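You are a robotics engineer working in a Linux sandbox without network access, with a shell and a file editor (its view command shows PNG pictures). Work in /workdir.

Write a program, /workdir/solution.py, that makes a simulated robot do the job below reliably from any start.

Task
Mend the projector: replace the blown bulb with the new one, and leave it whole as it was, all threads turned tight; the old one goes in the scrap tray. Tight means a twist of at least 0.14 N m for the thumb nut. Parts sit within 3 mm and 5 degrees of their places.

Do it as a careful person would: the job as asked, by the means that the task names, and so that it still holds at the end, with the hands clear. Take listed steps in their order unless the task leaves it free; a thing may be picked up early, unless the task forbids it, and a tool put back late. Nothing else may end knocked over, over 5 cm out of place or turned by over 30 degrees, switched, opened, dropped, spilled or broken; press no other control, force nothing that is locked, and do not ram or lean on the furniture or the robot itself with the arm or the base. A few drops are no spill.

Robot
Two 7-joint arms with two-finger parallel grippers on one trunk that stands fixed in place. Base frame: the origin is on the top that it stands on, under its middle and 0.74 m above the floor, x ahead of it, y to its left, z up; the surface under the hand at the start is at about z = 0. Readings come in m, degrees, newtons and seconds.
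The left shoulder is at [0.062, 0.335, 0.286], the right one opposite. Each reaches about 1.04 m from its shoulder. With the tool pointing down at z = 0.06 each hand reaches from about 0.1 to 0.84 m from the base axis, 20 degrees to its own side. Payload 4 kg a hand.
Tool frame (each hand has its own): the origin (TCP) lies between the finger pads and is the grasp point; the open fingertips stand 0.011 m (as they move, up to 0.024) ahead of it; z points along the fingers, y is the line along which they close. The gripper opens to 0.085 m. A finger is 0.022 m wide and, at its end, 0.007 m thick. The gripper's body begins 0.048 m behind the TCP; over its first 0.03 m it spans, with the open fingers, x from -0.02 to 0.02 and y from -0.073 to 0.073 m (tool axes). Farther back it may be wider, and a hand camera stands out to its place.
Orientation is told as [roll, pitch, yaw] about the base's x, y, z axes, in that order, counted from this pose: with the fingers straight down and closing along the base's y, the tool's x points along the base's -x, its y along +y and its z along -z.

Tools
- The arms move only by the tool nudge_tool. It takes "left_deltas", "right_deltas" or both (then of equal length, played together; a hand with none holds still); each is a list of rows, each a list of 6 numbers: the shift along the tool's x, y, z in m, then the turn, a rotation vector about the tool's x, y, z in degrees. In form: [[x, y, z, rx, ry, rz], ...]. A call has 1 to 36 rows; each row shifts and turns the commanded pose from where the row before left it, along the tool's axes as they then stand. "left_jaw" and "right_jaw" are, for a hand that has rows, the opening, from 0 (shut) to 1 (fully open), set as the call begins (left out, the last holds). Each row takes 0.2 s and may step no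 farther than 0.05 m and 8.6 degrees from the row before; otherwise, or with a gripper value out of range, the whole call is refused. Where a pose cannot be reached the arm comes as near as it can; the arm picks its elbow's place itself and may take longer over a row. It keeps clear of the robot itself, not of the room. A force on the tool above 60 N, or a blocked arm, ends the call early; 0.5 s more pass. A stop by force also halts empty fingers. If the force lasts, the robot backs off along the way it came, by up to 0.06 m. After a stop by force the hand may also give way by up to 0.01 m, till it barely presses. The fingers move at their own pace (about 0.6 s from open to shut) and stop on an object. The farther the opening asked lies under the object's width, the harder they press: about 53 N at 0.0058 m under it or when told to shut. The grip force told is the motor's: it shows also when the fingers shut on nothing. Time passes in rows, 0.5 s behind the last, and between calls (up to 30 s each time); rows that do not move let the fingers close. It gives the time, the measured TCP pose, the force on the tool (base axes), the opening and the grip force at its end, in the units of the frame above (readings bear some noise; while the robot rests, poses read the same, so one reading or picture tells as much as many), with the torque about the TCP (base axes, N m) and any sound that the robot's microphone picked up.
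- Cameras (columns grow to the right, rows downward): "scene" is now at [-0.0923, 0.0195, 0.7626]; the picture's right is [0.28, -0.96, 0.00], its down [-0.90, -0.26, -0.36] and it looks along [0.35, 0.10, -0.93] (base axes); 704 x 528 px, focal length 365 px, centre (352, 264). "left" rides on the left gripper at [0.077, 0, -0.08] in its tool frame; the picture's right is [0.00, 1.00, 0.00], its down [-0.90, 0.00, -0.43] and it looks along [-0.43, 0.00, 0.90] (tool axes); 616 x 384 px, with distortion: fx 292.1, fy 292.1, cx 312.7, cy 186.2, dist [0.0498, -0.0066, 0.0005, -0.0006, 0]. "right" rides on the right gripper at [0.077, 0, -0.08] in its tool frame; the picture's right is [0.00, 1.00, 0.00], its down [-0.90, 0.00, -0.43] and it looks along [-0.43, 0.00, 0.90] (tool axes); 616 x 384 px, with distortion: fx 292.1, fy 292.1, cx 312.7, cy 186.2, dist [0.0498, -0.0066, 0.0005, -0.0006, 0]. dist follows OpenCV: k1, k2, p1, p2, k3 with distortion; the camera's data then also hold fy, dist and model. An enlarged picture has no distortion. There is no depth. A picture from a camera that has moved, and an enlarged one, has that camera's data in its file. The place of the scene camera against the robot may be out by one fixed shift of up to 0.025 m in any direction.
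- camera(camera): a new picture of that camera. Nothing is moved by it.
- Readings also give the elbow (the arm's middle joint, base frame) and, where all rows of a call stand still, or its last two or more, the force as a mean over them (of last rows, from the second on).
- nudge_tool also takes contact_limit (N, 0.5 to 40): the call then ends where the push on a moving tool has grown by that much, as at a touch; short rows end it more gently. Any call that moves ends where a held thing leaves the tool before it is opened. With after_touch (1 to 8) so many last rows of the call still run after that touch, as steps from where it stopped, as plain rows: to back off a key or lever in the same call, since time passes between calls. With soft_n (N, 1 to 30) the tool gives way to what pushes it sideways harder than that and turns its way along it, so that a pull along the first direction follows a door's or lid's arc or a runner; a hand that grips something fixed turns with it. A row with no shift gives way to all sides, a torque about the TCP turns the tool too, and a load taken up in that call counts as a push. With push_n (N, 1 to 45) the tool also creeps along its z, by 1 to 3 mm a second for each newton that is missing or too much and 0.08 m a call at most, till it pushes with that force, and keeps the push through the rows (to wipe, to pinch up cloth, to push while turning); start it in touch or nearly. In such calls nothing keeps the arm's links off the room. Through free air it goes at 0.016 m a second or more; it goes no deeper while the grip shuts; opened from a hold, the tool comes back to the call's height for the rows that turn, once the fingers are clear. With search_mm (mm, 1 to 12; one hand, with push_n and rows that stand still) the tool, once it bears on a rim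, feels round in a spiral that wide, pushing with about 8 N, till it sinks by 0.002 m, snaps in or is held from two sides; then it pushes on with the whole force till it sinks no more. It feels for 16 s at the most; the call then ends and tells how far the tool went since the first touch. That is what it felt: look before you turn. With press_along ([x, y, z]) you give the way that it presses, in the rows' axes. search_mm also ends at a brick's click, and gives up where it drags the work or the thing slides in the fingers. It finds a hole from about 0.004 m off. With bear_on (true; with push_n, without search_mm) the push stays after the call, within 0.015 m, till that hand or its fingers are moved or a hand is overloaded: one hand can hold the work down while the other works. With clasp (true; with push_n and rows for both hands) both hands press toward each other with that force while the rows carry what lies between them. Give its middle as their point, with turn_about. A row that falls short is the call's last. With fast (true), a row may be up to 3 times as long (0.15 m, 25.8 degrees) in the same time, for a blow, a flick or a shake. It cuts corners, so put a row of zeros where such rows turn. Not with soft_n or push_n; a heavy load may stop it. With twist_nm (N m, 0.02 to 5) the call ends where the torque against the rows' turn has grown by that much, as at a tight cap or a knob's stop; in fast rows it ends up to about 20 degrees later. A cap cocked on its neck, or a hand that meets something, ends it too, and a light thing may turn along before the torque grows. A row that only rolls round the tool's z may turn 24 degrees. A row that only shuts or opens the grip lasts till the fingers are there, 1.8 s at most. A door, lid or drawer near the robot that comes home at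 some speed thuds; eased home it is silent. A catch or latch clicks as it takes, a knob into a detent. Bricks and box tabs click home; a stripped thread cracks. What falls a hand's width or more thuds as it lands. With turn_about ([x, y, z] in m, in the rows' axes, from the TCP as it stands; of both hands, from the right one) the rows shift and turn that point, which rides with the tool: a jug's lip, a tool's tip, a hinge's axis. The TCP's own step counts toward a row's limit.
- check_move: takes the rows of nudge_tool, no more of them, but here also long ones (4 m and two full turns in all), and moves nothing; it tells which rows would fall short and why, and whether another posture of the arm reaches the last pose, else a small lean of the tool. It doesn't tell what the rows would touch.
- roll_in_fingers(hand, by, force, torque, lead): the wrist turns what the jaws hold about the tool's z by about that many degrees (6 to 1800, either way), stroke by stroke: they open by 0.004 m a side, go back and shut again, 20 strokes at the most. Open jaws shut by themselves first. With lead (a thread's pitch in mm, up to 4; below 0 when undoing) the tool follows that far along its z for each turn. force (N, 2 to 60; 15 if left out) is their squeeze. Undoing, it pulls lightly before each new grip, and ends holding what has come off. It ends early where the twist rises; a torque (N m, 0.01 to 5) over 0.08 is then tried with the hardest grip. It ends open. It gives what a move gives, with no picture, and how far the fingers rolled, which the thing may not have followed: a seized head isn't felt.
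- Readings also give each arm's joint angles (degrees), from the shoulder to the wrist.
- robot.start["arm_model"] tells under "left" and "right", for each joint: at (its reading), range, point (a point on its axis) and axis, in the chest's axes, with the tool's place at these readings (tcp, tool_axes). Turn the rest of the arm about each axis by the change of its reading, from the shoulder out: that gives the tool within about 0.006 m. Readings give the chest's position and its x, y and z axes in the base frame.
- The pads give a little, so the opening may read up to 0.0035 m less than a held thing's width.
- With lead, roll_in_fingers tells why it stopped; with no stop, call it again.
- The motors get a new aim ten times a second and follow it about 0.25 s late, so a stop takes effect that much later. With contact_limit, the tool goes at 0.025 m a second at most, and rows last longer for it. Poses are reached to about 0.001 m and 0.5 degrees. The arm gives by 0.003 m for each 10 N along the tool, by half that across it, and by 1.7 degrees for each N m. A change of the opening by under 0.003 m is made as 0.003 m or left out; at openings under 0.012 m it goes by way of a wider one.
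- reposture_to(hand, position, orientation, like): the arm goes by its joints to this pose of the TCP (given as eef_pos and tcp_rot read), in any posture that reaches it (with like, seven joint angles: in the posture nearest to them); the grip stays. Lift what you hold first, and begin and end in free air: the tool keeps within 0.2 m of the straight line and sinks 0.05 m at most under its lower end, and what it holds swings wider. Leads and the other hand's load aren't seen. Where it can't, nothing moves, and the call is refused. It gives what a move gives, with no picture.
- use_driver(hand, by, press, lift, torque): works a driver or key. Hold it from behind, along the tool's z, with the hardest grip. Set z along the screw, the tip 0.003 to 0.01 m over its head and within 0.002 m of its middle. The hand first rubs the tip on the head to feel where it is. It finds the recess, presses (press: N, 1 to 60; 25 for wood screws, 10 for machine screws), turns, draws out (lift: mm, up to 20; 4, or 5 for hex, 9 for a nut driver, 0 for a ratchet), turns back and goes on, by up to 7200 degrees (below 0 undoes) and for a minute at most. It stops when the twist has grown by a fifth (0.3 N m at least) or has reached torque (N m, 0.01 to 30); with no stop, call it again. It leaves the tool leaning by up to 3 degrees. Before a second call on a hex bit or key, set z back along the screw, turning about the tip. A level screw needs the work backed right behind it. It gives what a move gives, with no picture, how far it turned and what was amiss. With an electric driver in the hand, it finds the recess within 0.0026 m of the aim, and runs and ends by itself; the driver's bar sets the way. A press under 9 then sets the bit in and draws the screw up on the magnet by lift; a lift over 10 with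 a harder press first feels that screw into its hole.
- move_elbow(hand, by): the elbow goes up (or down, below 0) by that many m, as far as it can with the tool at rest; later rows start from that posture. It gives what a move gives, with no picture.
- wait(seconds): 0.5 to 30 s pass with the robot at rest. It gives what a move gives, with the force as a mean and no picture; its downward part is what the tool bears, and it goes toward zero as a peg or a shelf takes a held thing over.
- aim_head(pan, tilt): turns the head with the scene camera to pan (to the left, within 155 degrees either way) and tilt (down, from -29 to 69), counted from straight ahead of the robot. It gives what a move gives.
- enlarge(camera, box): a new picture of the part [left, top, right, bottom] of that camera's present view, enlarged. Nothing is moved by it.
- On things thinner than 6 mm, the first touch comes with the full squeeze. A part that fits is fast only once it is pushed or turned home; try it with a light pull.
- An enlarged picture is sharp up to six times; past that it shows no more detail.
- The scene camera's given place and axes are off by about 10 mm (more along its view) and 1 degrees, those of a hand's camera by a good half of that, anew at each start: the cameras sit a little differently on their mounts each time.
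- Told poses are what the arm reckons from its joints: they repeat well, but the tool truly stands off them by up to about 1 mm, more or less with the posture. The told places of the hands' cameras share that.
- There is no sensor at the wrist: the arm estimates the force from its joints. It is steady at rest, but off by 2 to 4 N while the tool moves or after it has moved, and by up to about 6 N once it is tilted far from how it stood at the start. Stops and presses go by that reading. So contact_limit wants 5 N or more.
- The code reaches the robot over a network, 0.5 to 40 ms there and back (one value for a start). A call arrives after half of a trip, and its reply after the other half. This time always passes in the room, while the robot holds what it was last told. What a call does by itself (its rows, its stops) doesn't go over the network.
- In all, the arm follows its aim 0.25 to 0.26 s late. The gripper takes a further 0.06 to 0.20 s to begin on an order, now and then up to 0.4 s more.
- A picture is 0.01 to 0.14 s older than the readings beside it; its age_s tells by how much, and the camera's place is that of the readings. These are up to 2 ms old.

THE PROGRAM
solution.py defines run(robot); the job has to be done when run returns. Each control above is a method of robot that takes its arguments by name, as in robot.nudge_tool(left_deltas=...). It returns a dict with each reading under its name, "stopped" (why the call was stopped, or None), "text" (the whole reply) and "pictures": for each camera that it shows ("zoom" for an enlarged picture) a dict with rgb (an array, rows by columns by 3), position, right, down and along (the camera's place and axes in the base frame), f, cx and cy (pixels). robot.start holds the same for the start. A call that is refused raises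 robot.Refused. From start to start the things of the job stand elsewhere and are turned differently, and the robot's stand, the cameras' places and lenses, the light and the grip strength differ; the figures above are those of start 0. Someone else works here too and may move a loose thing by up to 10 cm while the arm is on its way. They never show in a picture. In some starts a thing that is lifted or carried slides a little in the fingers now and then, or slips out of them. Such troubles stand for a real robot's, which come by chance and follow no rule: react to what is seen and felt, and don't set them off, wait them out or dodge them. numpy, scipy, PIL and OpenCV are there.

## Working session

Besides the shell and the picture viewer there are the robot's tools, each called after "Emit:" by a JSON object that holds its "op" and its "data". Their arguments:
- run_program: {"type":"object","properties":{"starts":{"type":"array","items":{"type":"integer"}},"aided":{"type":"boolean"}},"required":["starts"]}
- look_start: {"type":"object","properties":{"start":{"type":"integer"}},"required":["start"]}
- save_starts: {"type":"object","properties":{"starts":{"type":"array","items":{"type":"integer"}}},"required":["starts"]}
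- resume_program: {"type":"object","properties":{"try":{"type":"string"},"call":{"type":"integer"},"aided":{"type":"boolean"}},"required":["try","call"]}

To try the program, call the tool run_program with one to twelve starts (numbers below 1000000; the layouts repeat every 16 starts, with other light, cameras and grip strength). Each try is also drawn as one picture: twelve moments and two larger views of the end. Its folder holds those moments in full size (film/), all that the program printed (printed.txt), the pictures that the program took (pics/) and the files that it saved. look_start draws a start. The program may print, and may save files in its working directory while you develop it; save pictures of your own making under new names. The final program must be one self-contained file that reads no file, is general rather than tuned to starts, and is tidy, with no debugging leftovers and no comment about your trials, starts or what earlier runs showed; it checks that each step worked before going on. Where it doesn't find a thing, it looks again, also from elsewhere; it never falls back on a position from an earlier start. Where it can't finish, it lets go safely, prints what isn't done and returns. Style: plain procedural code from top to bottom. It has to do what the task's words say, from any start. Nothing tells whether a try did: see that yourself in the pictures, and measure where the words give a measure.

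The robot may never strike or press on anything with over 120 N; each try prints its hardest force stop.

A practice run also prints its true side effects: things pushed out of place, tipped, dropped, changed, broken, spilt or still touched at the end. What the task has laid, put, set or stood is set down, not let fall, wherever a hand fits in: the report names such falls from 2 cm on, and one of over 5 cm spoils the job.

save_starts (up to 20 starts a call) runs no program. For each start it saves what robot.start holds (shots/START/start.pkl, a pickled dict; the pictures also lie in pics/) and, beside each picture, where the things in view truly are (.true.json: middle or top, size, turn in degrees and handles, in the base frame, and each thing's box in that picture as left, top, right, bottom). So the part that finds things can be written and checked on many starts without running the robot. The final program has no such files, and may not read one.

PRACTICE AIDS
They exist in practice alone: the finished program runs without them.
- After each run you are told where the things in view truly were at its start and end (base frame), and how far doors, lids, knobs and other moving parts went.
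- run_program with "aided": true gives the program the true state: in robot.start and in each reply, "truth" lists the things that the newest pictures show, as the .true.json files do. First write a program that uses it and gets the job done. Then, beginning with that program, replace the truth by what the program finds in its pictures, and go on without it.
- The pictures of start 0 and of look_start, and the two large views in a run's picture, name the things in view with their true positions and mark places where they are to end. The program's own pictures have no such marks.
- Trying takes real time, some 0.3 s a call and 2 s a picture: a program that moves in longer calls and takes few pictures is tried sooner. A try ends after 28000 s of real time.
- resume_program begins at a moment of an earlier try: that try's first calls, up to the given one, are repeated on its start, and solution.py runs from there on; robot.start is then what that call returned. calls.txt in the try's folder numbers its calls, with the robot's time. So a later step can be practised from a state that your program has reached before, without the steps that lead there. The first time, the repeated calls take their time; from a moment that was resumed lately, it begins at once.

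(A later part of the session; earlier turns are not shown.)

View /workdir/pics/m0.png

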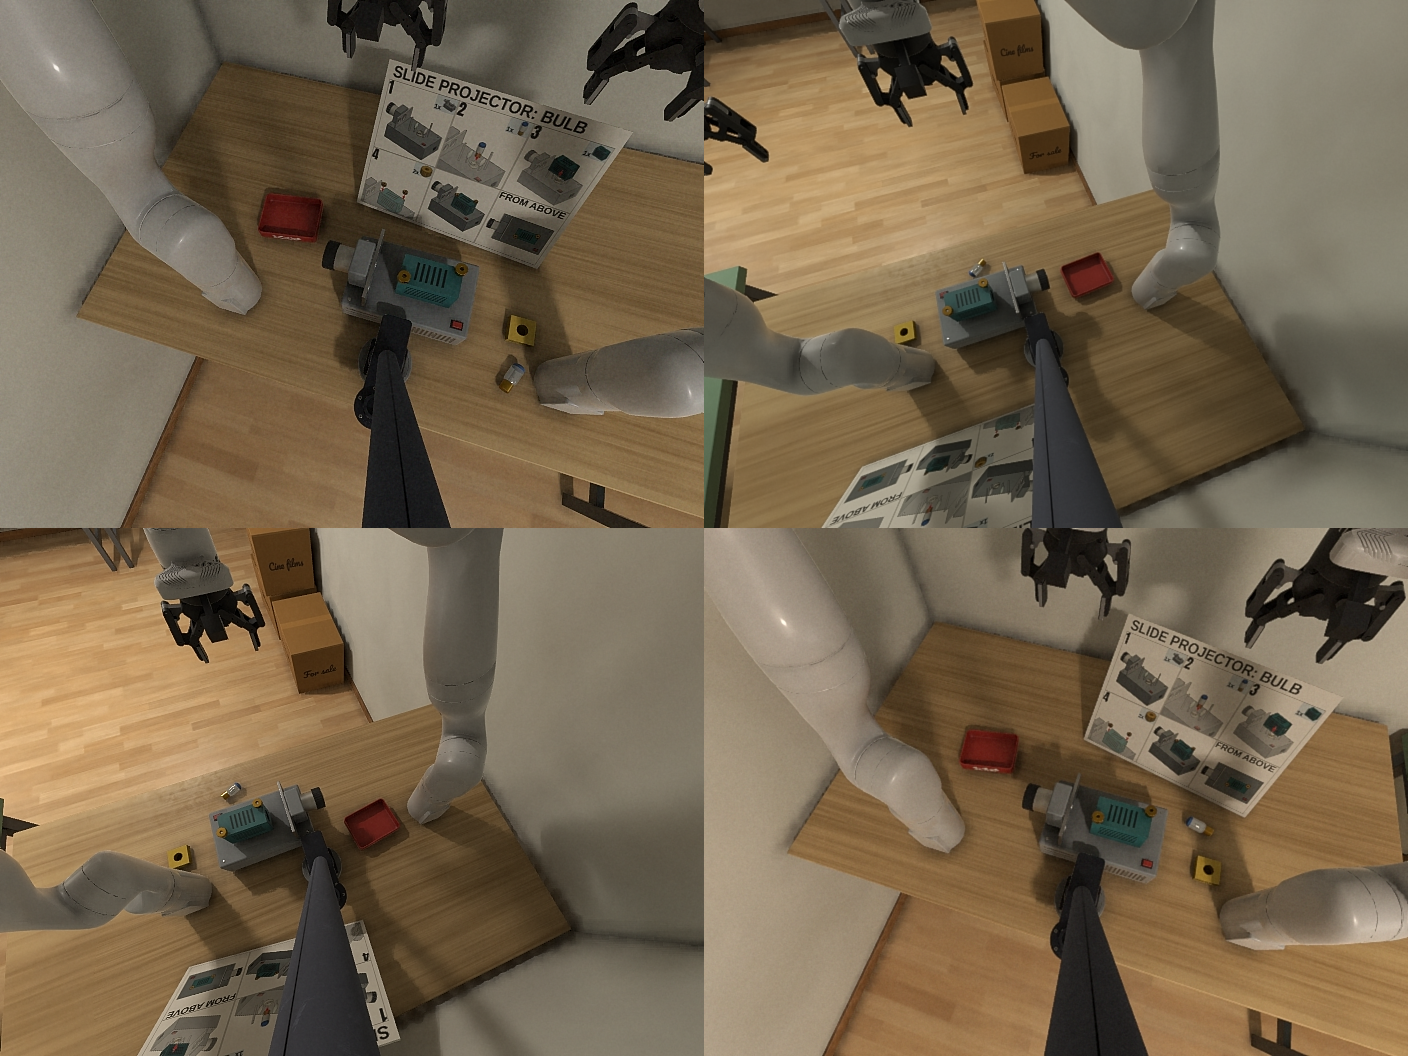

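View /workdir/pics/m1.png

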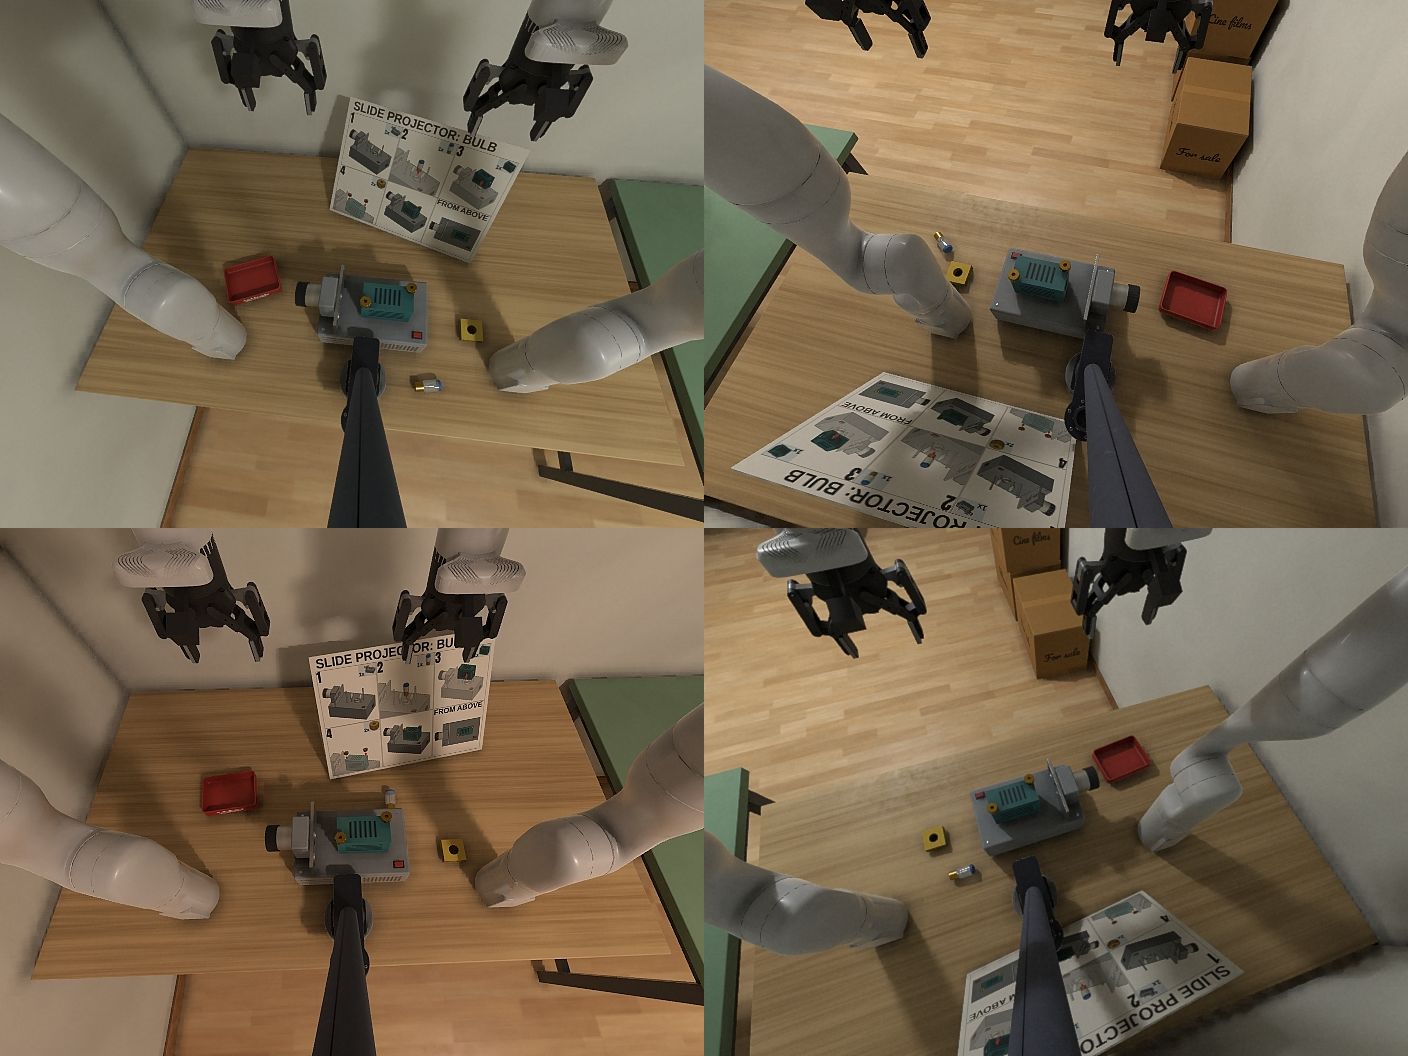

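View /workdir/pics/m2.png

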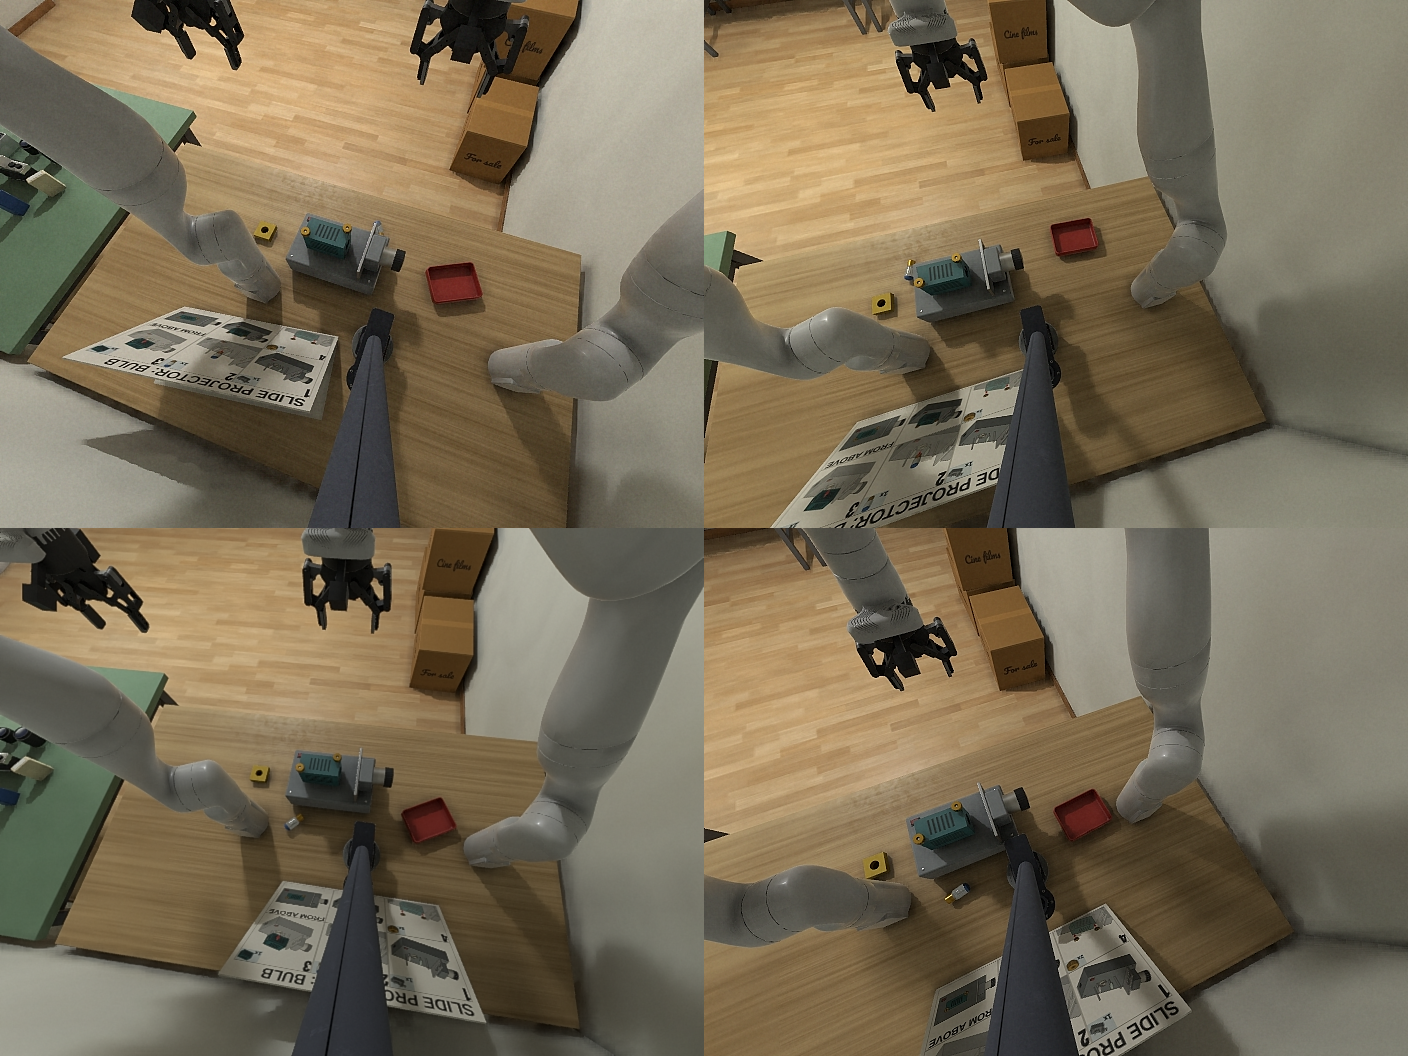

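View /workdir/pics/m3.png

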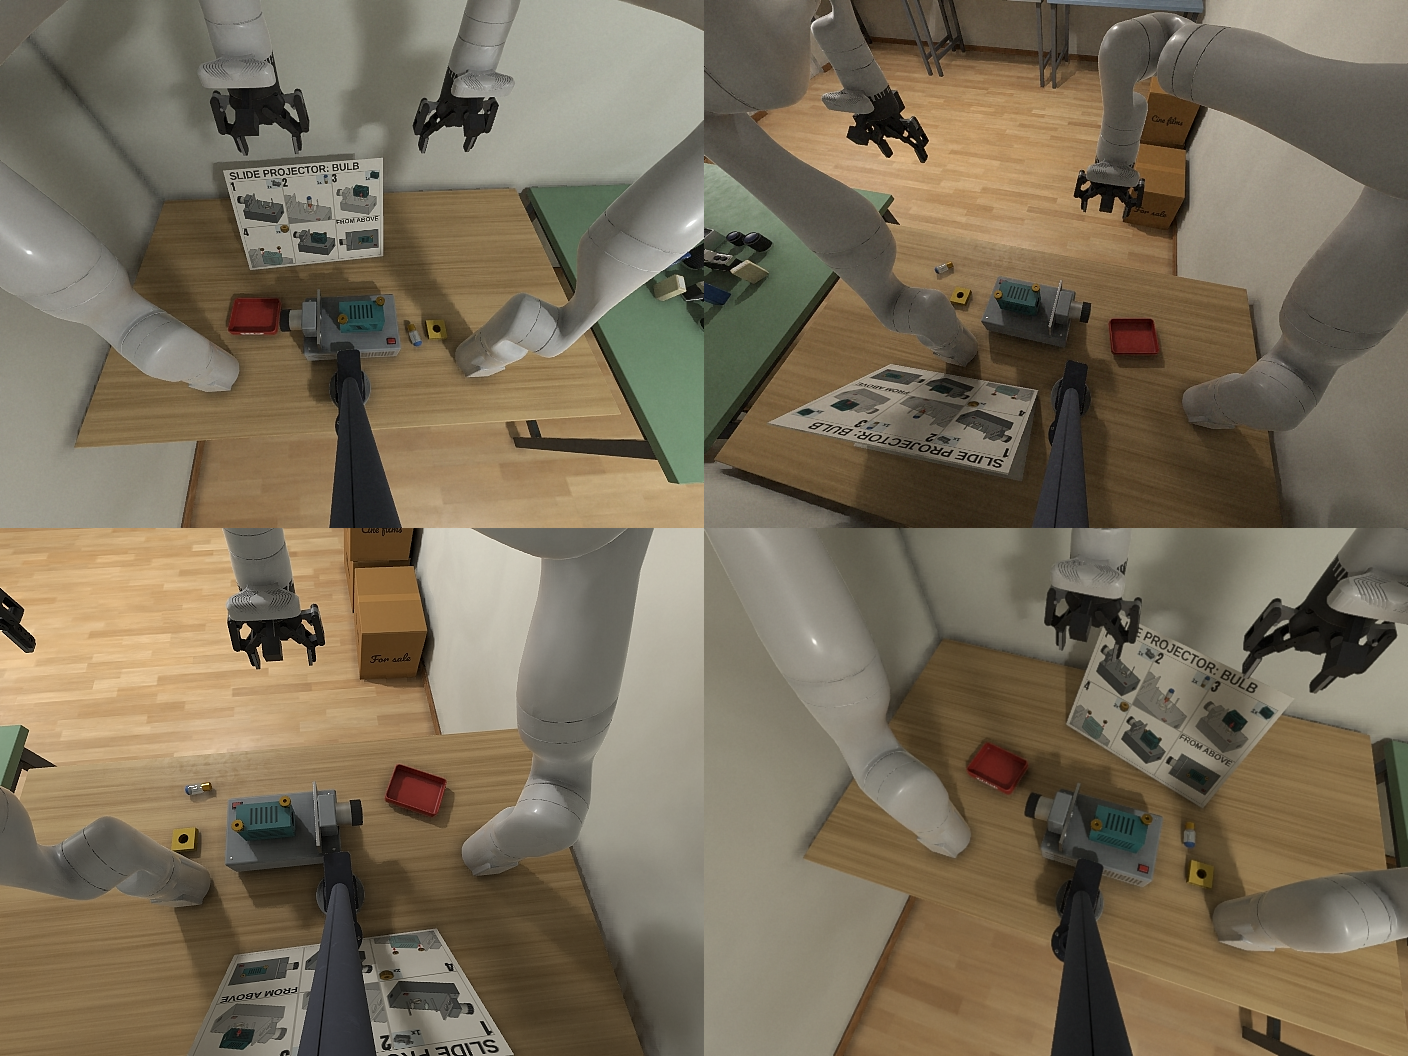

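```bash
cd /workdir; cat > solution.py <<'EOF'
import numpy as np
def run(robot):
    r = robot.enlarge(camera="scene", box=[350,50,640,270])
    print(r["text"])
    print({k:v for k,v in r["pictures"]["zoom"].items() if k!="rgb"}, r["pictures"]["zoom"]["rgb"].shape)
    for b in ([375,85,495,175],[430,95,550,185],[355,140,475,230],[490,110,630,215],[310,220,490,355],[480,305,600,395],[385,240,485,315]):
        r = robot.enlarge(camera="scene", box=b)
    print(r.keys())
    r = robot.camera(camera="left")
    print(r["text"]); print(r.keys())
    r = robot.enlarge(camera="left", box=[0,40,340,310])
    print({k:v for k,v in r["pictures"]["zoom"].items() if k!="rgb"}, r["pictures"]["zoom"]["rgb"].shape)
    r = robot.enlarge(camera="left", box=[50,120,200,230])
    r = robot.enlarge(camera="left", box=[180,130,330,250])
    r = robot.check_move(left_deltas=[[0.2,0,0.1,0,0,0]])
    print(r)
    r = robot.nudge_tool(left_deltas=[[0.0,0,-0.01,0,0,0]])
    print({k:v for k,v in r.items() if k!='pictures'}, r['pictures'].keys())
    print(dir(robot))
EOF
```

```text
(no output)
```

Emit:
{"op": "run_program", "data": {"starts": [0], "aided": true}}

```text
start 0: the program ran to its end; ended at 1 s after 14 calls; force stops 0; side effects: none; picture: runs/002_start0/film.png
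truly, at the start (base frame, m): lamp hood middle [0.15, -0.035, 0.113], turned -90.0 degrees; new bulb middle [0.045, -0.24, 0.013], turned 155.0 degrees; thumb nut middle [0.13, 0.01, 0.155], turned -90.0 degrees; thumb nut middle [0.17, -0.08, 0.155], turned -90.0 degrees; proj scrap top [0.249, 0.281, 0.004], turned -81.0 degrees; leaflet middle [0.405, -0.067, 0.133], turned -97.0 degrees; slide projector middle [0.15, 0.014, 0.08], turned -90.0 degrees; scrap tray middle [0.249, 0.281, 0.014], turned -81.0 degrees; bulb holder middle [0.14, -0.245, 0.009], turned -90.0 degrees
truly, at the end (base frame, m): lamp hood middle [0.15, -0.035, 0.113], turned -90.0 degrees; new bulb middle [0.045, -0.24, 0.013], turned 155.0 degrees; thumb nut middle [0.13, 0.01, 0.155], turned -90.0 degrees; thumb nut middle [0.17, -0.08, 0.155], turned -90.0 degrees; proj scrap top [0.249, 0.281, 0.004], turned -81.0 degrees; leaflet middle [0.405, -0.067, 0.133], turned -97.0 degrees; slide projector middle [0.15, 0.014, 0.08], turned -90.0 degrees; scrap tray middle [0.249, 0.281, 0.014], turned -81.0 degrees; bulb holder middle [0.14, -0.245, 0.009], turned -90.0 degrees
3886], 'left_tcp_rot': [0.0, -0.1, 0.0], 'left_wrist_force': [0.5, -0.1, -2.3], 'left_moment': [-0.01, 0.14, -0.13], 'left_gripper_width': 0.0853, 'left_grasp_force': 0.1, 'left_joint angles': [16.9, 7.5, -21.2, 84.0, 2.7, 88.9, 142.1], 'left_elbow': [0.1118, 0.3199, 0.7029], 'right_eef_pos': [0.3258, -0.1881, 0.4077], 'right_tcp_rot': [0.1, -0.1, -0.1], 'right_wrist_force': [0.1, 0.0, 0.0], 'right_moment': [-0.01, 0.01, 0.02], 'right_gripper_width': 0.0853, 'right_grasp_force': 0.1, 'right_joint angles': [27.9, -1.9, 0.1, 89.9, -0.1, 91.8, 152.1], 'right_elbow': [0.051, -0.3412, 0.7059], "left joints allow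 a turn about the tool's z of": [30.0, -320.0], 'chest position': [-0.0001, 0.0001, 0.2859], 'chest axes': [[1.0, 0.0, 0.0], [0.0, 1.0, 0.0], [0.0, 0.0, 1.0]], 'head pan, tilt': [16.1, 68.8], 'truth': [{'name': 'lamp hood', 'centre': [0.15, -0.035, 0.113], 'size': [0.104, 0.054, 0.07], 'yaw': -90.0, 'tilt': 0, 'foot_top_z': [0.078, 0.148]}, {'name': 'new bulb', 'centre': [0.045, -0.24, 0.013], 'size': [0.025, 0.025, 0.06], 'yaw': 155.0, 'tilt': 90, 'foot_top_z': [0.0, 0.025]}, {'name': 'thumb nut', 'centre': [0.13, 0.01, 0.155], 'size': [0.022, 0.022, 0.015], 'yaw': -90.0, 'tilt': 0, 'foot_top_z': [0.148, 0.163]}, {'name': 'thumb nut', 'centre': [0.17, -0.08, 0.155], 'size': [0.022, 0.022, 0.015], 'yaw': -90.0, 'tilt': 0, 'foot_top_z': [0.148, 0.163]}, {'name': 'proj scrap', 'top': [0.249, 0.281, 0.004], 'size': [0.124, 0.094], 'yaw': -81.0}, {'name': 'leaflet', 'centre': [0.405, -0.067, 0.133], 'size': [0.42, 0.193, 0.265], 'yaw': -97.0, 'tilt': 0, 'foot_top_z': [0.0, 0.265]}, {'name': 'slide projector', 'centre': [0.15, 0.014, 0.08], 'size': [0.288, 0.15, 0.159], 'yaw': -90.0, 'tilt': 0, 'foot_top_z': [0.0, 0.159]}, {'name': 'scrap tray', 'centre': [0.249, 0.281, 0.014], 'size': [0.13, 0.1, 0.028], 'yaw': -81.0, 'tilt': 0, 'foot_top_z': [0.0, 0.028]}, {'name': 'bulb holder', 'centre': [0.14, -0.245, 0.009], 'size': [0.05, 0.05, 0.018], 'yaw': -90.0, 'tilt': 0, 'foot_top_z': [0.0, 0.018]}]} dict_keys([])
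['Refused', '__class__', '__delattr__', '__dict__', '__dir__', '__doc__', '__eq__', '__firstlineno__', '__format__', '__ge__', '__getattr__', '__getattribute__', '__getstate__', '__gt__', '__hash__', '__init__', '__init_subclass__', '__le__', '__lt__', '__module__', '__ne__', '__new__', '__reduce__', '__reduce_ex__', '__repr__', '__setattr__', '__sizeof__', '__static_attributes__', '__str__', '__subclasshook__', '__weakref__', '_answer', '_n', 'start']
```

```bash
cd /workdir; ls -R runs/002_start0 | head -70; head -c 5000 runs/002_start0/printed.txt; cat runs/002_start0/calls.txt
```

```text
runs/002_start0:
calls.txt
film
film.png
pics
printed.txt
solution.py

runs/002_start0/film:
00_0s.png
01_0s.png
02_0s.png
03_0s.png
04_0s.png
05_0s.png
06_1s.png
07_1s.png
08_1s.png
09_1s.png
10_1s.png
11_1s.png

runs/002_start0/pics:
000_left.json
000_left.png
000_right.json
000_right.png
000_scene.json
000_scene.png
001_zoom.json
001_zoom.png
002_zoom.json
002_zoom.png
003_zoom.json
003_zoom.png
004_zoom.json
004_zoom.png
005_zoom.json
005_zoom.png
006_zoom.json
006_zoom.png
007_zoom.json
007_zoom.png
008_zoom.json
008_zoom.png
009_left.json
009_left.png
010_zoom.json
010_zoom.png
011_zoom.json
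011_zoom.png
012_zoom.json
012_zoom.png
2.40 times; it has an f, cx and cy of its own
{'position': array([-0.0924,  0.0195,  0.7626]), 'right': array([ 0.2766, -0.961 ,  0.    ]), 'down': array([-0.8957, -0.2578, -0.3624]), 'along': array([ 0.3482,  0.1002, -0.932 ]), 'f': 876.4, 'cx': 8.8, 'cy': 513.6, 'age_s': 0.031} (528, 704, 3)
dict_keys(['stopped', 'text', '7.04 times; it has an f, cx and cy of its own', 'truth', 'pictures'])
taken
dict_keys(['stopped', 'text', 'taken', 'truth', 'pictures'])
{'position': array([0.2788, 0.1226, 0.4575]), 'right': array([-7.e-04,  1.e+00, -8.e-04]), 'down': array([0.9027, 0.001 , 0.4302]), 'along': array([ 4.302e-01, -4.000e-04, -9.027e-01]), 'f': 420.9, 'cx': 448.8, 'cy': 208.3, 'age_s': 0.037} (385, 616, 3)
{'stopped': None, 'text': 'every row is in reach', 'every row is in reach': '', 'truth': [{'name': 'lamp hood', 'centre': [0.15, -0.035, 0.113], 'size': [0.104, 0.054, 0.07], 'yaw': -90.0, 'tilt': 0, 'foot_top_z': [0.078, 0.148]}, {'name': 'new bulb', 'centre': [0.045, -0.24, 0.013], 'size': [0.025, 0.025, 0.06], 'yaw': 155.0, 'tilt': 90, 'foot_top_z': [0.0, 0.025]}, {'name': 'thumb nut', 'centre': [0.13, 0.01, 0.155], 'size': [0.022, 0.022, 0.015], 'yaw': -90.0, 'tilt': 0, 'foot_top_z': [0.148, 0.163]}, {'name': 'thumb nut', 'centre': [0.17, -0.08, 0.155], 'size': [0.022, 0.022, 0.015], 'yaw': -90.0, 'tilt': 0, 'foot_top_z': [0.148, 0.163]}, {'name': 'proj scrap', 'top': [0.249, 0.281, 0.004], 'size': [0.124, 0.094], 'yaw': -81.0}, {'name': 'leaflet', 'centre': [0.405, -0.067, 0.133], 'size': [0.42, 0.193, 0.265], 'yaw': -97.0, 'tilt': 0, 'foot_top_z': [0.0, 0.265]}, {'name': 'slide projector', 'centre': [0.15, 0.014, 0.08], 'size': [0.288, 0.15, 0.159], 'yaw': -90.0, 'tilt': 0, 'foot_top_z': [0.0, 0.159]}, {'name': 'scrap tray',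 'centre': [0.249, 0.281, 0.014], 'size': [0.13, 0.1, 0.028], 'yaw': -81.0, 'tilt': 0, 'foot_top_z': [0.0, 0.028]}, {'name': 'bulb holder', 'centre': [0.14, -0.245, 0.009], 'size': [0.05, 0.05, 0.018], 'yaw': -90.0, 'tilt': 0, 'foot_top_z': [0.0, 0.018]}], 'pictures': {}}
{'stopped': None, 'text': "clock: 1.0\nleft_eef_pos: [0.3562, 0.1216, 0.3886]\nleft_tcp_rot: [0.0, -0.1, 0.0]\nleft_wrist_force: [0.5, -0.1, -2.3]\nleft_moment: [-0.01, 0.14, -0.13]\nleft_gripper_width: 0.0853\nleft_grasp_force: 0.1\nleft_joint angles: [16.9, 7.5, -21.2, 84.0, 2.7, 88.9, 142.1]\nleft_elbow: [0.1118, 0.3199, 0.7029]\nright_eef_pos: [0.3258, -0.1881, 0.4077]\nright_tcp_rot: [0.1, -0.1, -0.1]\nright_wrist_force: [0.1, 0.0, 0.0]\nright_moment: [-0.01, 0.01, 0.02]\nright_gripper_width: 0.0853\nright_grasp_force: 0.1\nright_joint angles: [27.9, -1.9, 0.1, 89.9, -0.1, 91.8, 152.1]\nright_elbow: [0.051, -0.3412, 0.7059]\nleft joints allow a turn about the tool's z of: [30.0, -320.0]\nchest position: [-0.0001, 0.0001, 0.2859]\nchest axes: [[1.0, 0.0, 0.0], [0.0, 1.0, 0.0], [0.0, 0.0, 1.0]]\nhead pan, tilt: [16.1, 68.8]", 'clock': 1.0, 'left_eef_pos': [0.3562, 0.1216, 0.3886], 'left_tcp_rot': [0.0, -0.1, 0.0], 'left_wrist_force': [0.5, -0.1, -2.3], 'left_moment': [-0.01, 0.14, -0.13], 'left_gripper_width': 0.0853, 'left_grasp_force': 0.1, 'left_joint angles': [16.9, 7.5, -21.2, 84.0, 2.7, 88.9, 142.1], 'left_elbow': [0.1118, 0.3199, 0.7029], 'right_eef_pos': [0.3258, -0.1881, 0.4077], 'right_tcp_rot': [0.1, -0.1, -0.1], 'right_wrist_force': [0.1, 0.0, 0.0], 'right_moment': [-0.01, 0.01, 0.02], 'right_gripper_width': 0.0853, 'right_grasp_force': 0.1, 'right_joint angles': [27.9, -1.9, 0.1, 89.9, -0.1, 91.8, 152.1], 'right_elbow': [0.051, -0.3412, 0.7059], "left joints allow a turn about the tool's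 z of": [30.0, -320.0], 'chest position': [-0.0001, 0.0001, 0.2859], 'chest axes': [[1.0, 0.0, 0.0], [0.0, 1.0, 0.0], [0.0, 0.0, 1.0]], 'head pan, tilt': [16.1, 68.8], 'truth': [{'name': 'lamp hood', 'centre': [0.15, -0.035, 0.113], 'size': [0.104, 0.054, 0.07], 'yaw': -90.0, 'tilt': 0, 'foot_top_z': [0.078, 0.148]}, {'name': 'new bulb', 'centre': [0.045, -0.24, 0.013], 'size': [0.025, 0.025, 0.06], 'yaw': 155.0, 'tilt': 90, 'foot_top_z': [0.0, 0.025]}, {'name': 'thumb nut', 'centre': [0.13, 0.01, 0.155], 'size': [0.022, 0.022, 0.015], 'yaw': -90.0, 'tilt': 0, 'foot_top_z': [0.148, 0.163]}, {'name': 'thumb nut', 'centre': [0.17, -0.08, 0.155], 'size': [0.022, 0.022, 0.015], 'yaw': -90.0, 'tilt': 0, 'foot_top_z': [0.148, 0.163]}, {'name': 'proj scrap', 'top': [0.249, 0.281, 0.004], 'size': [0.124, 0.094], 'yaw': -81.0}, {'name': 'leaflet', 'centre': [0.405, -0.067, 0.133], 'size': [0.42, 0.193, 0.265], 'yaw': -97.0, 'tilt': 0, 'foot_top_z': [0.0, 0.265]}, {'name': 'slide projector', 'centre': [0.15, 0.014, 0.08], 'size': [0.288, 0.15, 0.159], 'yaw': -90.0, 'tilt': 0, 'foot_top_z': [0.0, 0.159]}, {'name': 'scrap tray', 'centre': [0.249, 0.281, 0.014], 'size': [0.13, 0.1, 0.028], 'yaw': -81.0, 'tilt': 0, 'foot_top_z': [0.0, 0.028]}, {'name': 'bulb holder', 'centre': [0.14, -0.245, 0.009], 'size': [0.05, 0.05, 0.018], 'yaw': -90.0, 'tilt': 0, 'foot_top_z': [0.0, 0.018]}]} dict_keys([])
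['Refused', '__class__', '__del1 0.1 s enlarge
2 0.1 s enlarge
3 0.1 s enlarge
4 0.1 s enlarge
5 0.1 s enlarge
6 0.1 s enlarge
7 0.2 s enlarge
8 0.2 s enlarge
9 0.2 s camera
10 0.2 s enlarge
11 0.2 s enlarge
12 0.2 s enlarge
13 0.3 s check_move
14 1.0 s nudge_tool
```

View /workdir/runs/002_start0/pics/001_zoom.png

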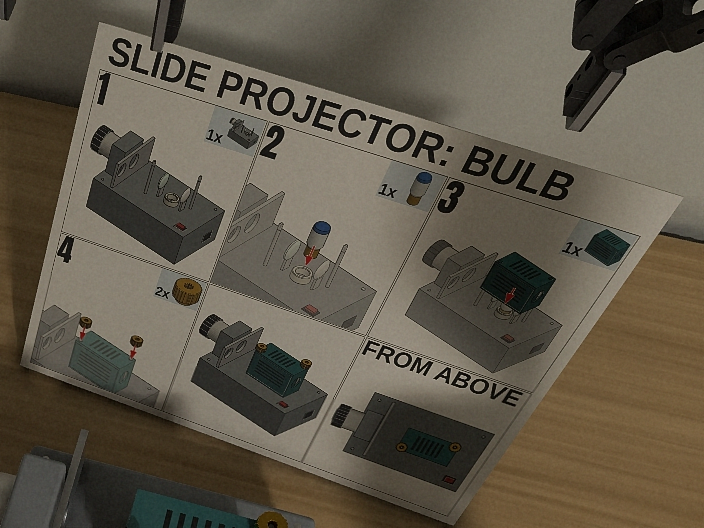

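```bash
cd /workdir; cat > mont.py <<'EOF'
import sys,cv2,numpy as np
out=sys.argv[1]; cols=int(sys.argv[2]); sc=float(sys.argv[3]); fs=sys.argv[4:]
ims=[cv2.imread(f) for f in fs]
ims=[cv2.resize(i,None,fx=sc,fy=sc,interpolation=cv2.INTER_AREA if sc<1 else cv2.INTER_CUBIC) if sc!=1 else i for i in ims]
H=max(i.shape[0] for i in ims);W=max(i.shape[1] for i in ims)
rows=(len(ims)+cols-1)//cols
M=np.zeros((rows*H,cols*W,3),np.uint8)
for k,i in enumerate(ims):
    r,c=divmod(k,cols); M[r*H:r*H+i.shape[0],c*W:c*W+i.shape[1]]=i
    p=fs[k].split('/')
    cv2.putText(M,(p[-3][-12:]+'/' if len(p)>2 else '')+p[-1][:-4],(c*W+3,r*H+14),0,0.45,(0,255,255),1)
cv2.imwrite(out,M)
EOF
cd runs/002_start0/pics; python3 /workdir/mont.py /workdir/pics/a.png 2 1 006_zoom.png 007_zoom.png 008_zoom.png 011_zoom.png
```

```text
(no output)
```

View /workdir/pics/a.png

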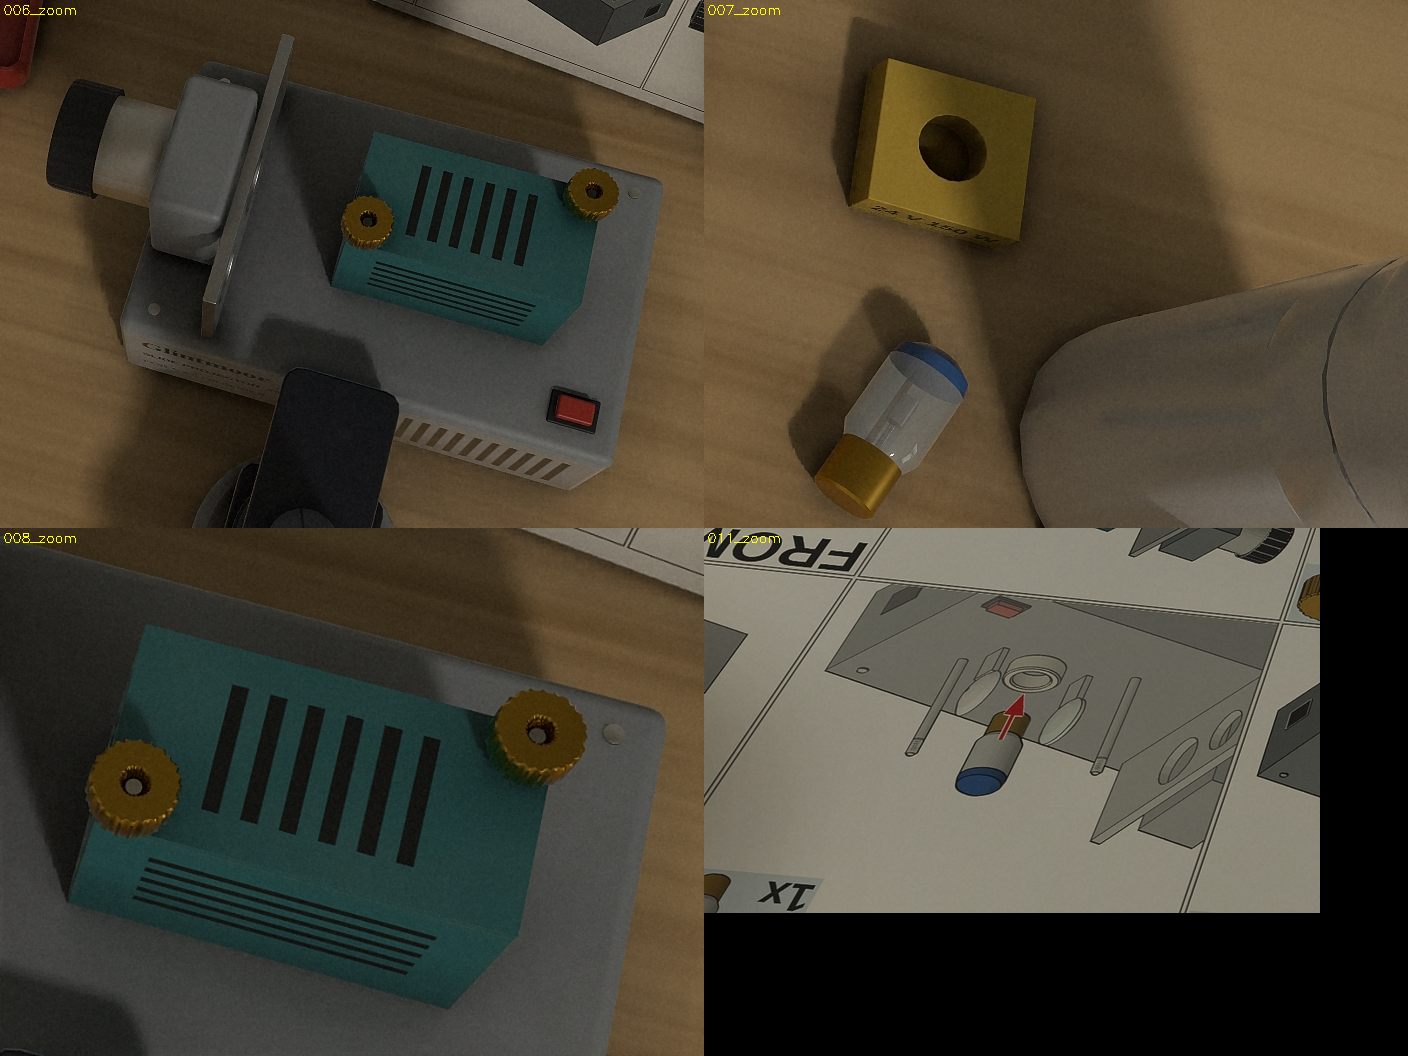

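```bash
mkdir -p /workdir/dev; cd /workdir/dev; cat > lib0.py <<'EOF'
import numpy as np, cv2, pickle, time
from scipy.spatial.transform import Rotation as Rot
DOWN = np.diag([-1.0, 1.0, -1.0])
S = {}
def init(robot):
    S['robot']=robot; S['r']=dict(robot.start)
def call(name, **kw):
    r = getattr(S['robot'], name)(**kw)
    if 'clock' in r: S['r']=r
    return r
def pose(h):
    r=S['r']
    return np.array(r[h+'_eef_pos']), Rot.from_euler('xyz', r[h+'_tcp_rot'], degrees=True).as_matrix()@DOWN
def orient(yaw, pitch=0, roll=0):
    return Rot.from_euler('xyz',[roll,pitch,yaw],degrees=True).as_matrix()@DOWN
def rpy(R):
    return Rot.from_matrix(R@DOWN).as_euler('xyz',degrees=True)
def rows_to(p0,R0,p1,R1,step=0.03,turn=8.0):
    rv=Rot.from_matrix(R0.T@R1).as_rotvec()
    n=int(max(1,np.ceil(np.linalg.norm(p1-p0)/step),np.ceil(np.degrees(np.linalg.norm(rv))/turn)))
    out=[]
    for i in range(n):
        R=R0@Rot.from_rotvec(rv*i/n).as_matrix()
        out.append([*(R.T@(p1-p0)/n), *np.degrees(rv/n)])
    return [[float(v) for v in r] for r in out]
def brief(h,tag=''):
    r=S['r']
    extra=[l for l in r['text'].split('\n') if not l.startswith(('left_','right_','clock','chest','head'))]
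    print(tag, 't',r['clock'],h, r[h+'_eef_pos'], r[h+'_tcp_rot'],'F',r[h+'_wrist_force'],'M',r[h+'_moment'],'w',r[h+'_gripper_width'],r[h+'_grasp_force'],'q',r[h+'_joint angles'],'|',r['stopped'],'|',' ; '.join(extra))
def move(h,p=None,R=None,jaw=None,step=0.03,turn=8.0,tag='move',**kw):
    p0,R0=pose(h)
    p=p0 if p is None else np.array(p,float); R=R0 if R is None else R
    rows=rows_to(p0,R0,p,R,step,turn)
    for i in range(0,len(rows),36):
        a={h+'_deltas':rows[i:i+36]}
        if jaw is not None: a[h+'_jaw']=jaw
        r=call('nudge_tool',**a,**kw)
        if r['stopped']: break
    if tag: brief(h,tag)
    return r
def jaw(h,w,tag='jaw'):
    r=call('nudge_tool',**{h+'_deltas':[[0]*6],h+'_jaw':float(np.clip(w/0.085,0,1))})
    if tag: brief(h,tag)
    return r
def truth(name=None,cam='scene'):
    r=call('camera',camera=cam)
    T=[t for t in r['truth'] if name is None or name in t['name']]
    for t in T: print('   truth',t['name'],t.get('centre',t.get('top')),t['size'],t.get('yaw'),t.get('tilt'))
    return T
EOF
cat > e1.py <<'EOF'
def run(robot):
    init(robot)
    move('right',[0.33,-0.36,0.45])
    move('left',[0.30,0.10,0.36],orient(-90))
    move('left',[0.26,0.03,0.30],orient(-179))
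    call('camera',camera='left'); call('camera',camera='scene')
    move('left',[0.27,0.03,0.30],orient(180,50))
    call('camera',camera='left')
    move('left',[0.27,0.03,0.45],orient(180,70))
    call('camera',camera='left')
    move('left',[0.26,0.03,0.30],orient(180))
    move('left',[0.17,-0.08,0.23],orient(180),jaw=0.45)
    call('camera',camera='left'); call('camera',camera='scene')
    move('left',[0.17,-0.08,0.23],orient(180))
    move('left',[0.17,-0.08,0.174],orient(180),step=0.015)
    move('left',[0.17,-0.08,0.174],orient(180))
    call('camera',camera='left'); call('enlarge',camera='left',box=[230,190,400,300])
    for i in range(4):
        r=call('roll_in_fingers',hand='left',by=-720,lead=-1.0,force=25); brief('left','roll')
        truth('nut','left')
        call('enlarge',camera='left',box=[230,190,400,300])
        if r['left_gripper_width']<0.024: break
EOF
cat lib0.py e1.py > ../solution.py
cd /workdir; python3 - <<'EOF'
import pickle,numpy as np
def g(i,u,v,z=0):
    c=pickle.load(open(f'shots/{i}/start.pkl','rb'))['pictures']['scene']
    d=c['along']+c['right']*(u-c['cx'])/c['f']+c['down']*(v-c['cy'])/c['f']
    return np.round(c['position']+d*(z-c['position'][2])/d[2],3)
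print('s0',g(0,222,63),g(0,78,315))
print('s12',g(12,165,202),g(12,76,446),g(12,515,188),g(12,620,413))
print('s8',g(8,582,255),g(8,30,358),g(8,165,140),g(8,570,520))
print('s1',g(1,1150-704,190),g(1,1305-704,428))
print('s7',g(7,1210-704,686-528),g(7,1380-704,945-528))
for i in range(16):
    s=pickle.load(open(f'shots/{i}/start.pkl','rb'))
    print(i,s['pictures']['scene']['position'],s['pictures']['scene']['f'],s['pictures']['left']['f'],s['pictures']['left']['dist'][:2],s['left_joint angles'],s['right_joint angles'],s['left_tcp_rot'],s['right_tcp_rot'])
EOF
```

```text
s0 [0.681 0.628 0.   ] [-0.08   0.629  0.   ]
s12 [0.659 0.638 0.   ] [-0.079  0.627  0.   ] [ 0.68  -0.633  0.   ] [-0.059 -0.647  0.   ]
s8 [ 0.446 -0.49  -0.   ] [-0.319  0.807  0.   ] [0.413 0.891 0.   ] [-0.197 -0.501  0.   ]
s1 [ 0.405 -0.514  0.   ] [-0.356 -0.568  0.   ]
s7 [ 0.411 -0.68  -0.   ] [-0.339 -0.681  0.   ]
0 [-0.0923  0.0195  0.7626] 365.2 292.1 [ 0.0498 -0.0066] [16.8, 7.6, -21.2, 85.8, 2.7, 87.1, 142.0] [27.9, -1.8, 0.1, 89.9, -0.1, 91.8, 152.1] [0.0, 0.0, 0.0] [0.1, -0.1, -0.1]
1 [-0.0881 -0.0221  0.7657] 274.5 292.1 [ 0.0498 -0.0066] [2.3, 7.6, 18.7, 80.7, -2.4, 92.1, -163.8] [52.2, 27.7, 3.1, 44.6, -1.4, 107.5, 130.1] [0.0, 0.0, 0.0] [0.0, -0.2, 0.1]
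2 [-0.0934 -0.0257  0.7633] 279.0 292.1 [ 0.0498 -0.0066] [-30.3, -3.1, -7.9, 83.9, -0.6, 99.2, -157.6] [50.4, 22.3, 4.2, 62.9, -1.7, 94.8, 133.3] [-0.2, -0.1, 0.0] [0.1, 0.0, 0.0]
3 [-0.0874  0.0233  0.7666] 348.8 292.1 [ 0.0498 -0.0066] [11.5, 6.3, -25.5, 83.4, 2.7, 90.8, 143.2] [20.6, 1.4, -10.0, 84.9, 0.2, 93.7, 149.4] [0.0, -0.1, -0.1] [0.0, 0.0, 0.0]
4 [-0.0794  0.0098  0.7701] 314.4 292.1 [ 0.0498 -0.0066] [21.4, 1.2, -8.9, 82.3, 0.2, 96.5, 149.8] [26.9, 0.1, -2.4, 86.4, 0.0, 93.6, 150.6] [0.0, 0.0, 0.0] [0.0, 0.0, 0.0]
5 [-0.0866  0.0171  0.7658] 339.5 292.1 [ 0.0498 -0.0066] [-13.3, -0.5, 1.0, 86.8, 0.0, 93.6, -165.6] [40.9, 31.3, -0.1, 50.7, 0.1, 98.0, 139.0] [0.0, -0.1, -0.1] [0.0, 0.0, 0.1]
6 [-0.0798 -0.0029  0.7694] 326.7 292.1 [ 0.0498 -0.0066] [15.0, 1.4, -15.7, 86.2, 0.4, 92.3, 149.3] [11.7, 3.6, -21.5, 87.6, 1.3, 89.0, 146.7] [0.0, -0.1, 0.0] [0.0, 0.0, 0.0]
7 [-0.0895 -0.0231  0.7651] 318.1 292.1 [ 0.0498 -0.0066] [35.6, 10.0, -2.4, 72.3, 0.4, 97.7, 142.0] [83.7, -16.0, 43.4, 91.4, 11.1, 100.2, 140.6] [0.0, 0.0, 0.1] [0.0, 0.0, 0.1]
8 [-0.0926  0.0241  0.7634] 287.8 292.1 [ 0.0498 -0.0066] [-32.4, -2.8, -11.3, 87.8, -0.5, 95.0, -159.0] [47.9, 22.4, 1.4, 53.4, -0.6, 104.2, 133.3] [0.0, 0.0, 0.0] [0.0, 0.0, 0.0]
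9 [-0.0918 -0.0176  0.7626] 272.1 292.1 [ 0.0498 -0.0066] [-18.3, 9.1, 22.1, 83.1, -3.4, 88.4, -139.7] [42.5, 33.9, -1.3, 48.5, 0.8, 97.7, 136.5] [0.0, 0.0, 0.0] [-0.1, 0.0, 0.0]
10 [-0.093   0.0083  0.7608] 262.5 292.1 [ 0.0498 -0.0066] [-21.7, 2.2, 13.7, 87.0, -0.5, 90.9, -144.6] [52.2, 28.5, -0.3, 49.5, 0.1, 102.1, 127.3] [0.0, 0.0, 0.0] [-0.1, 0.1, -0.2]
11 [-0.0951 -0.0273  0.7626] 278.4 292.1 [ 0.0498 -0.0066] [-2.0, 12.5, 30.1, 82.3, -6.1, 86.7, -148.0] [50.1, 25.1, -0.2, 71.9, 0.1, 83.0, 129.9] [0.2, -0.1, -0.1] [0.0, 0.0, 0.1]
12 [-0.073  -0.0032  0.775 ] 287.2 292.1 [ 0.0498 -0.0066] [33.1, 6.8, -1.8, 73.4, 0.2, 99.9, 145.2] [-32.6, 16.2, -68.3, 80.7, 15.0, 93.0, 146.0] [0.0, 0.1, 0.0] [0.1, 0.0, 0.0]
13 [-0.072   0.0203  0.7779] 271.8 292.1 [ 0.0498 -0.0066] [-5.6, 7.0, 24.3, 85.4, -2.9, 88.2, -150.2] [46.2, 20.8, -0.2, 78.5, 0.1, 80.7, 133.6] [0.0, 0.0, 0.0] [0.0, 0.0, 0.0]
14 [-0.0866 -0.0081  0.7649] 338.3 292.1 [ 0.0498 -0.0066] [-34.7, -3.5, -11.6, 87.7, -0.7, 95.7, -157.0] [52.4, 26.3, 2.0, 70.0, -0.9, 83.7, 129.5] [0.0, 0.0, 0.0] [0.0, 0.0, 0.0]
15 [-0.0857  0.0219  0.7673] 325.6 292.1 [ 0.0498 -0.0066] [20.5, 9.8, -19.7, 87.4, 3.5, 83.4, 139.9] [27.6, -0.9, -1.0, 89.2, 0.0, 91.7, 151.4] [0.1, -0.1, -0.2] [0.0, 0.0, 0.0]
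```

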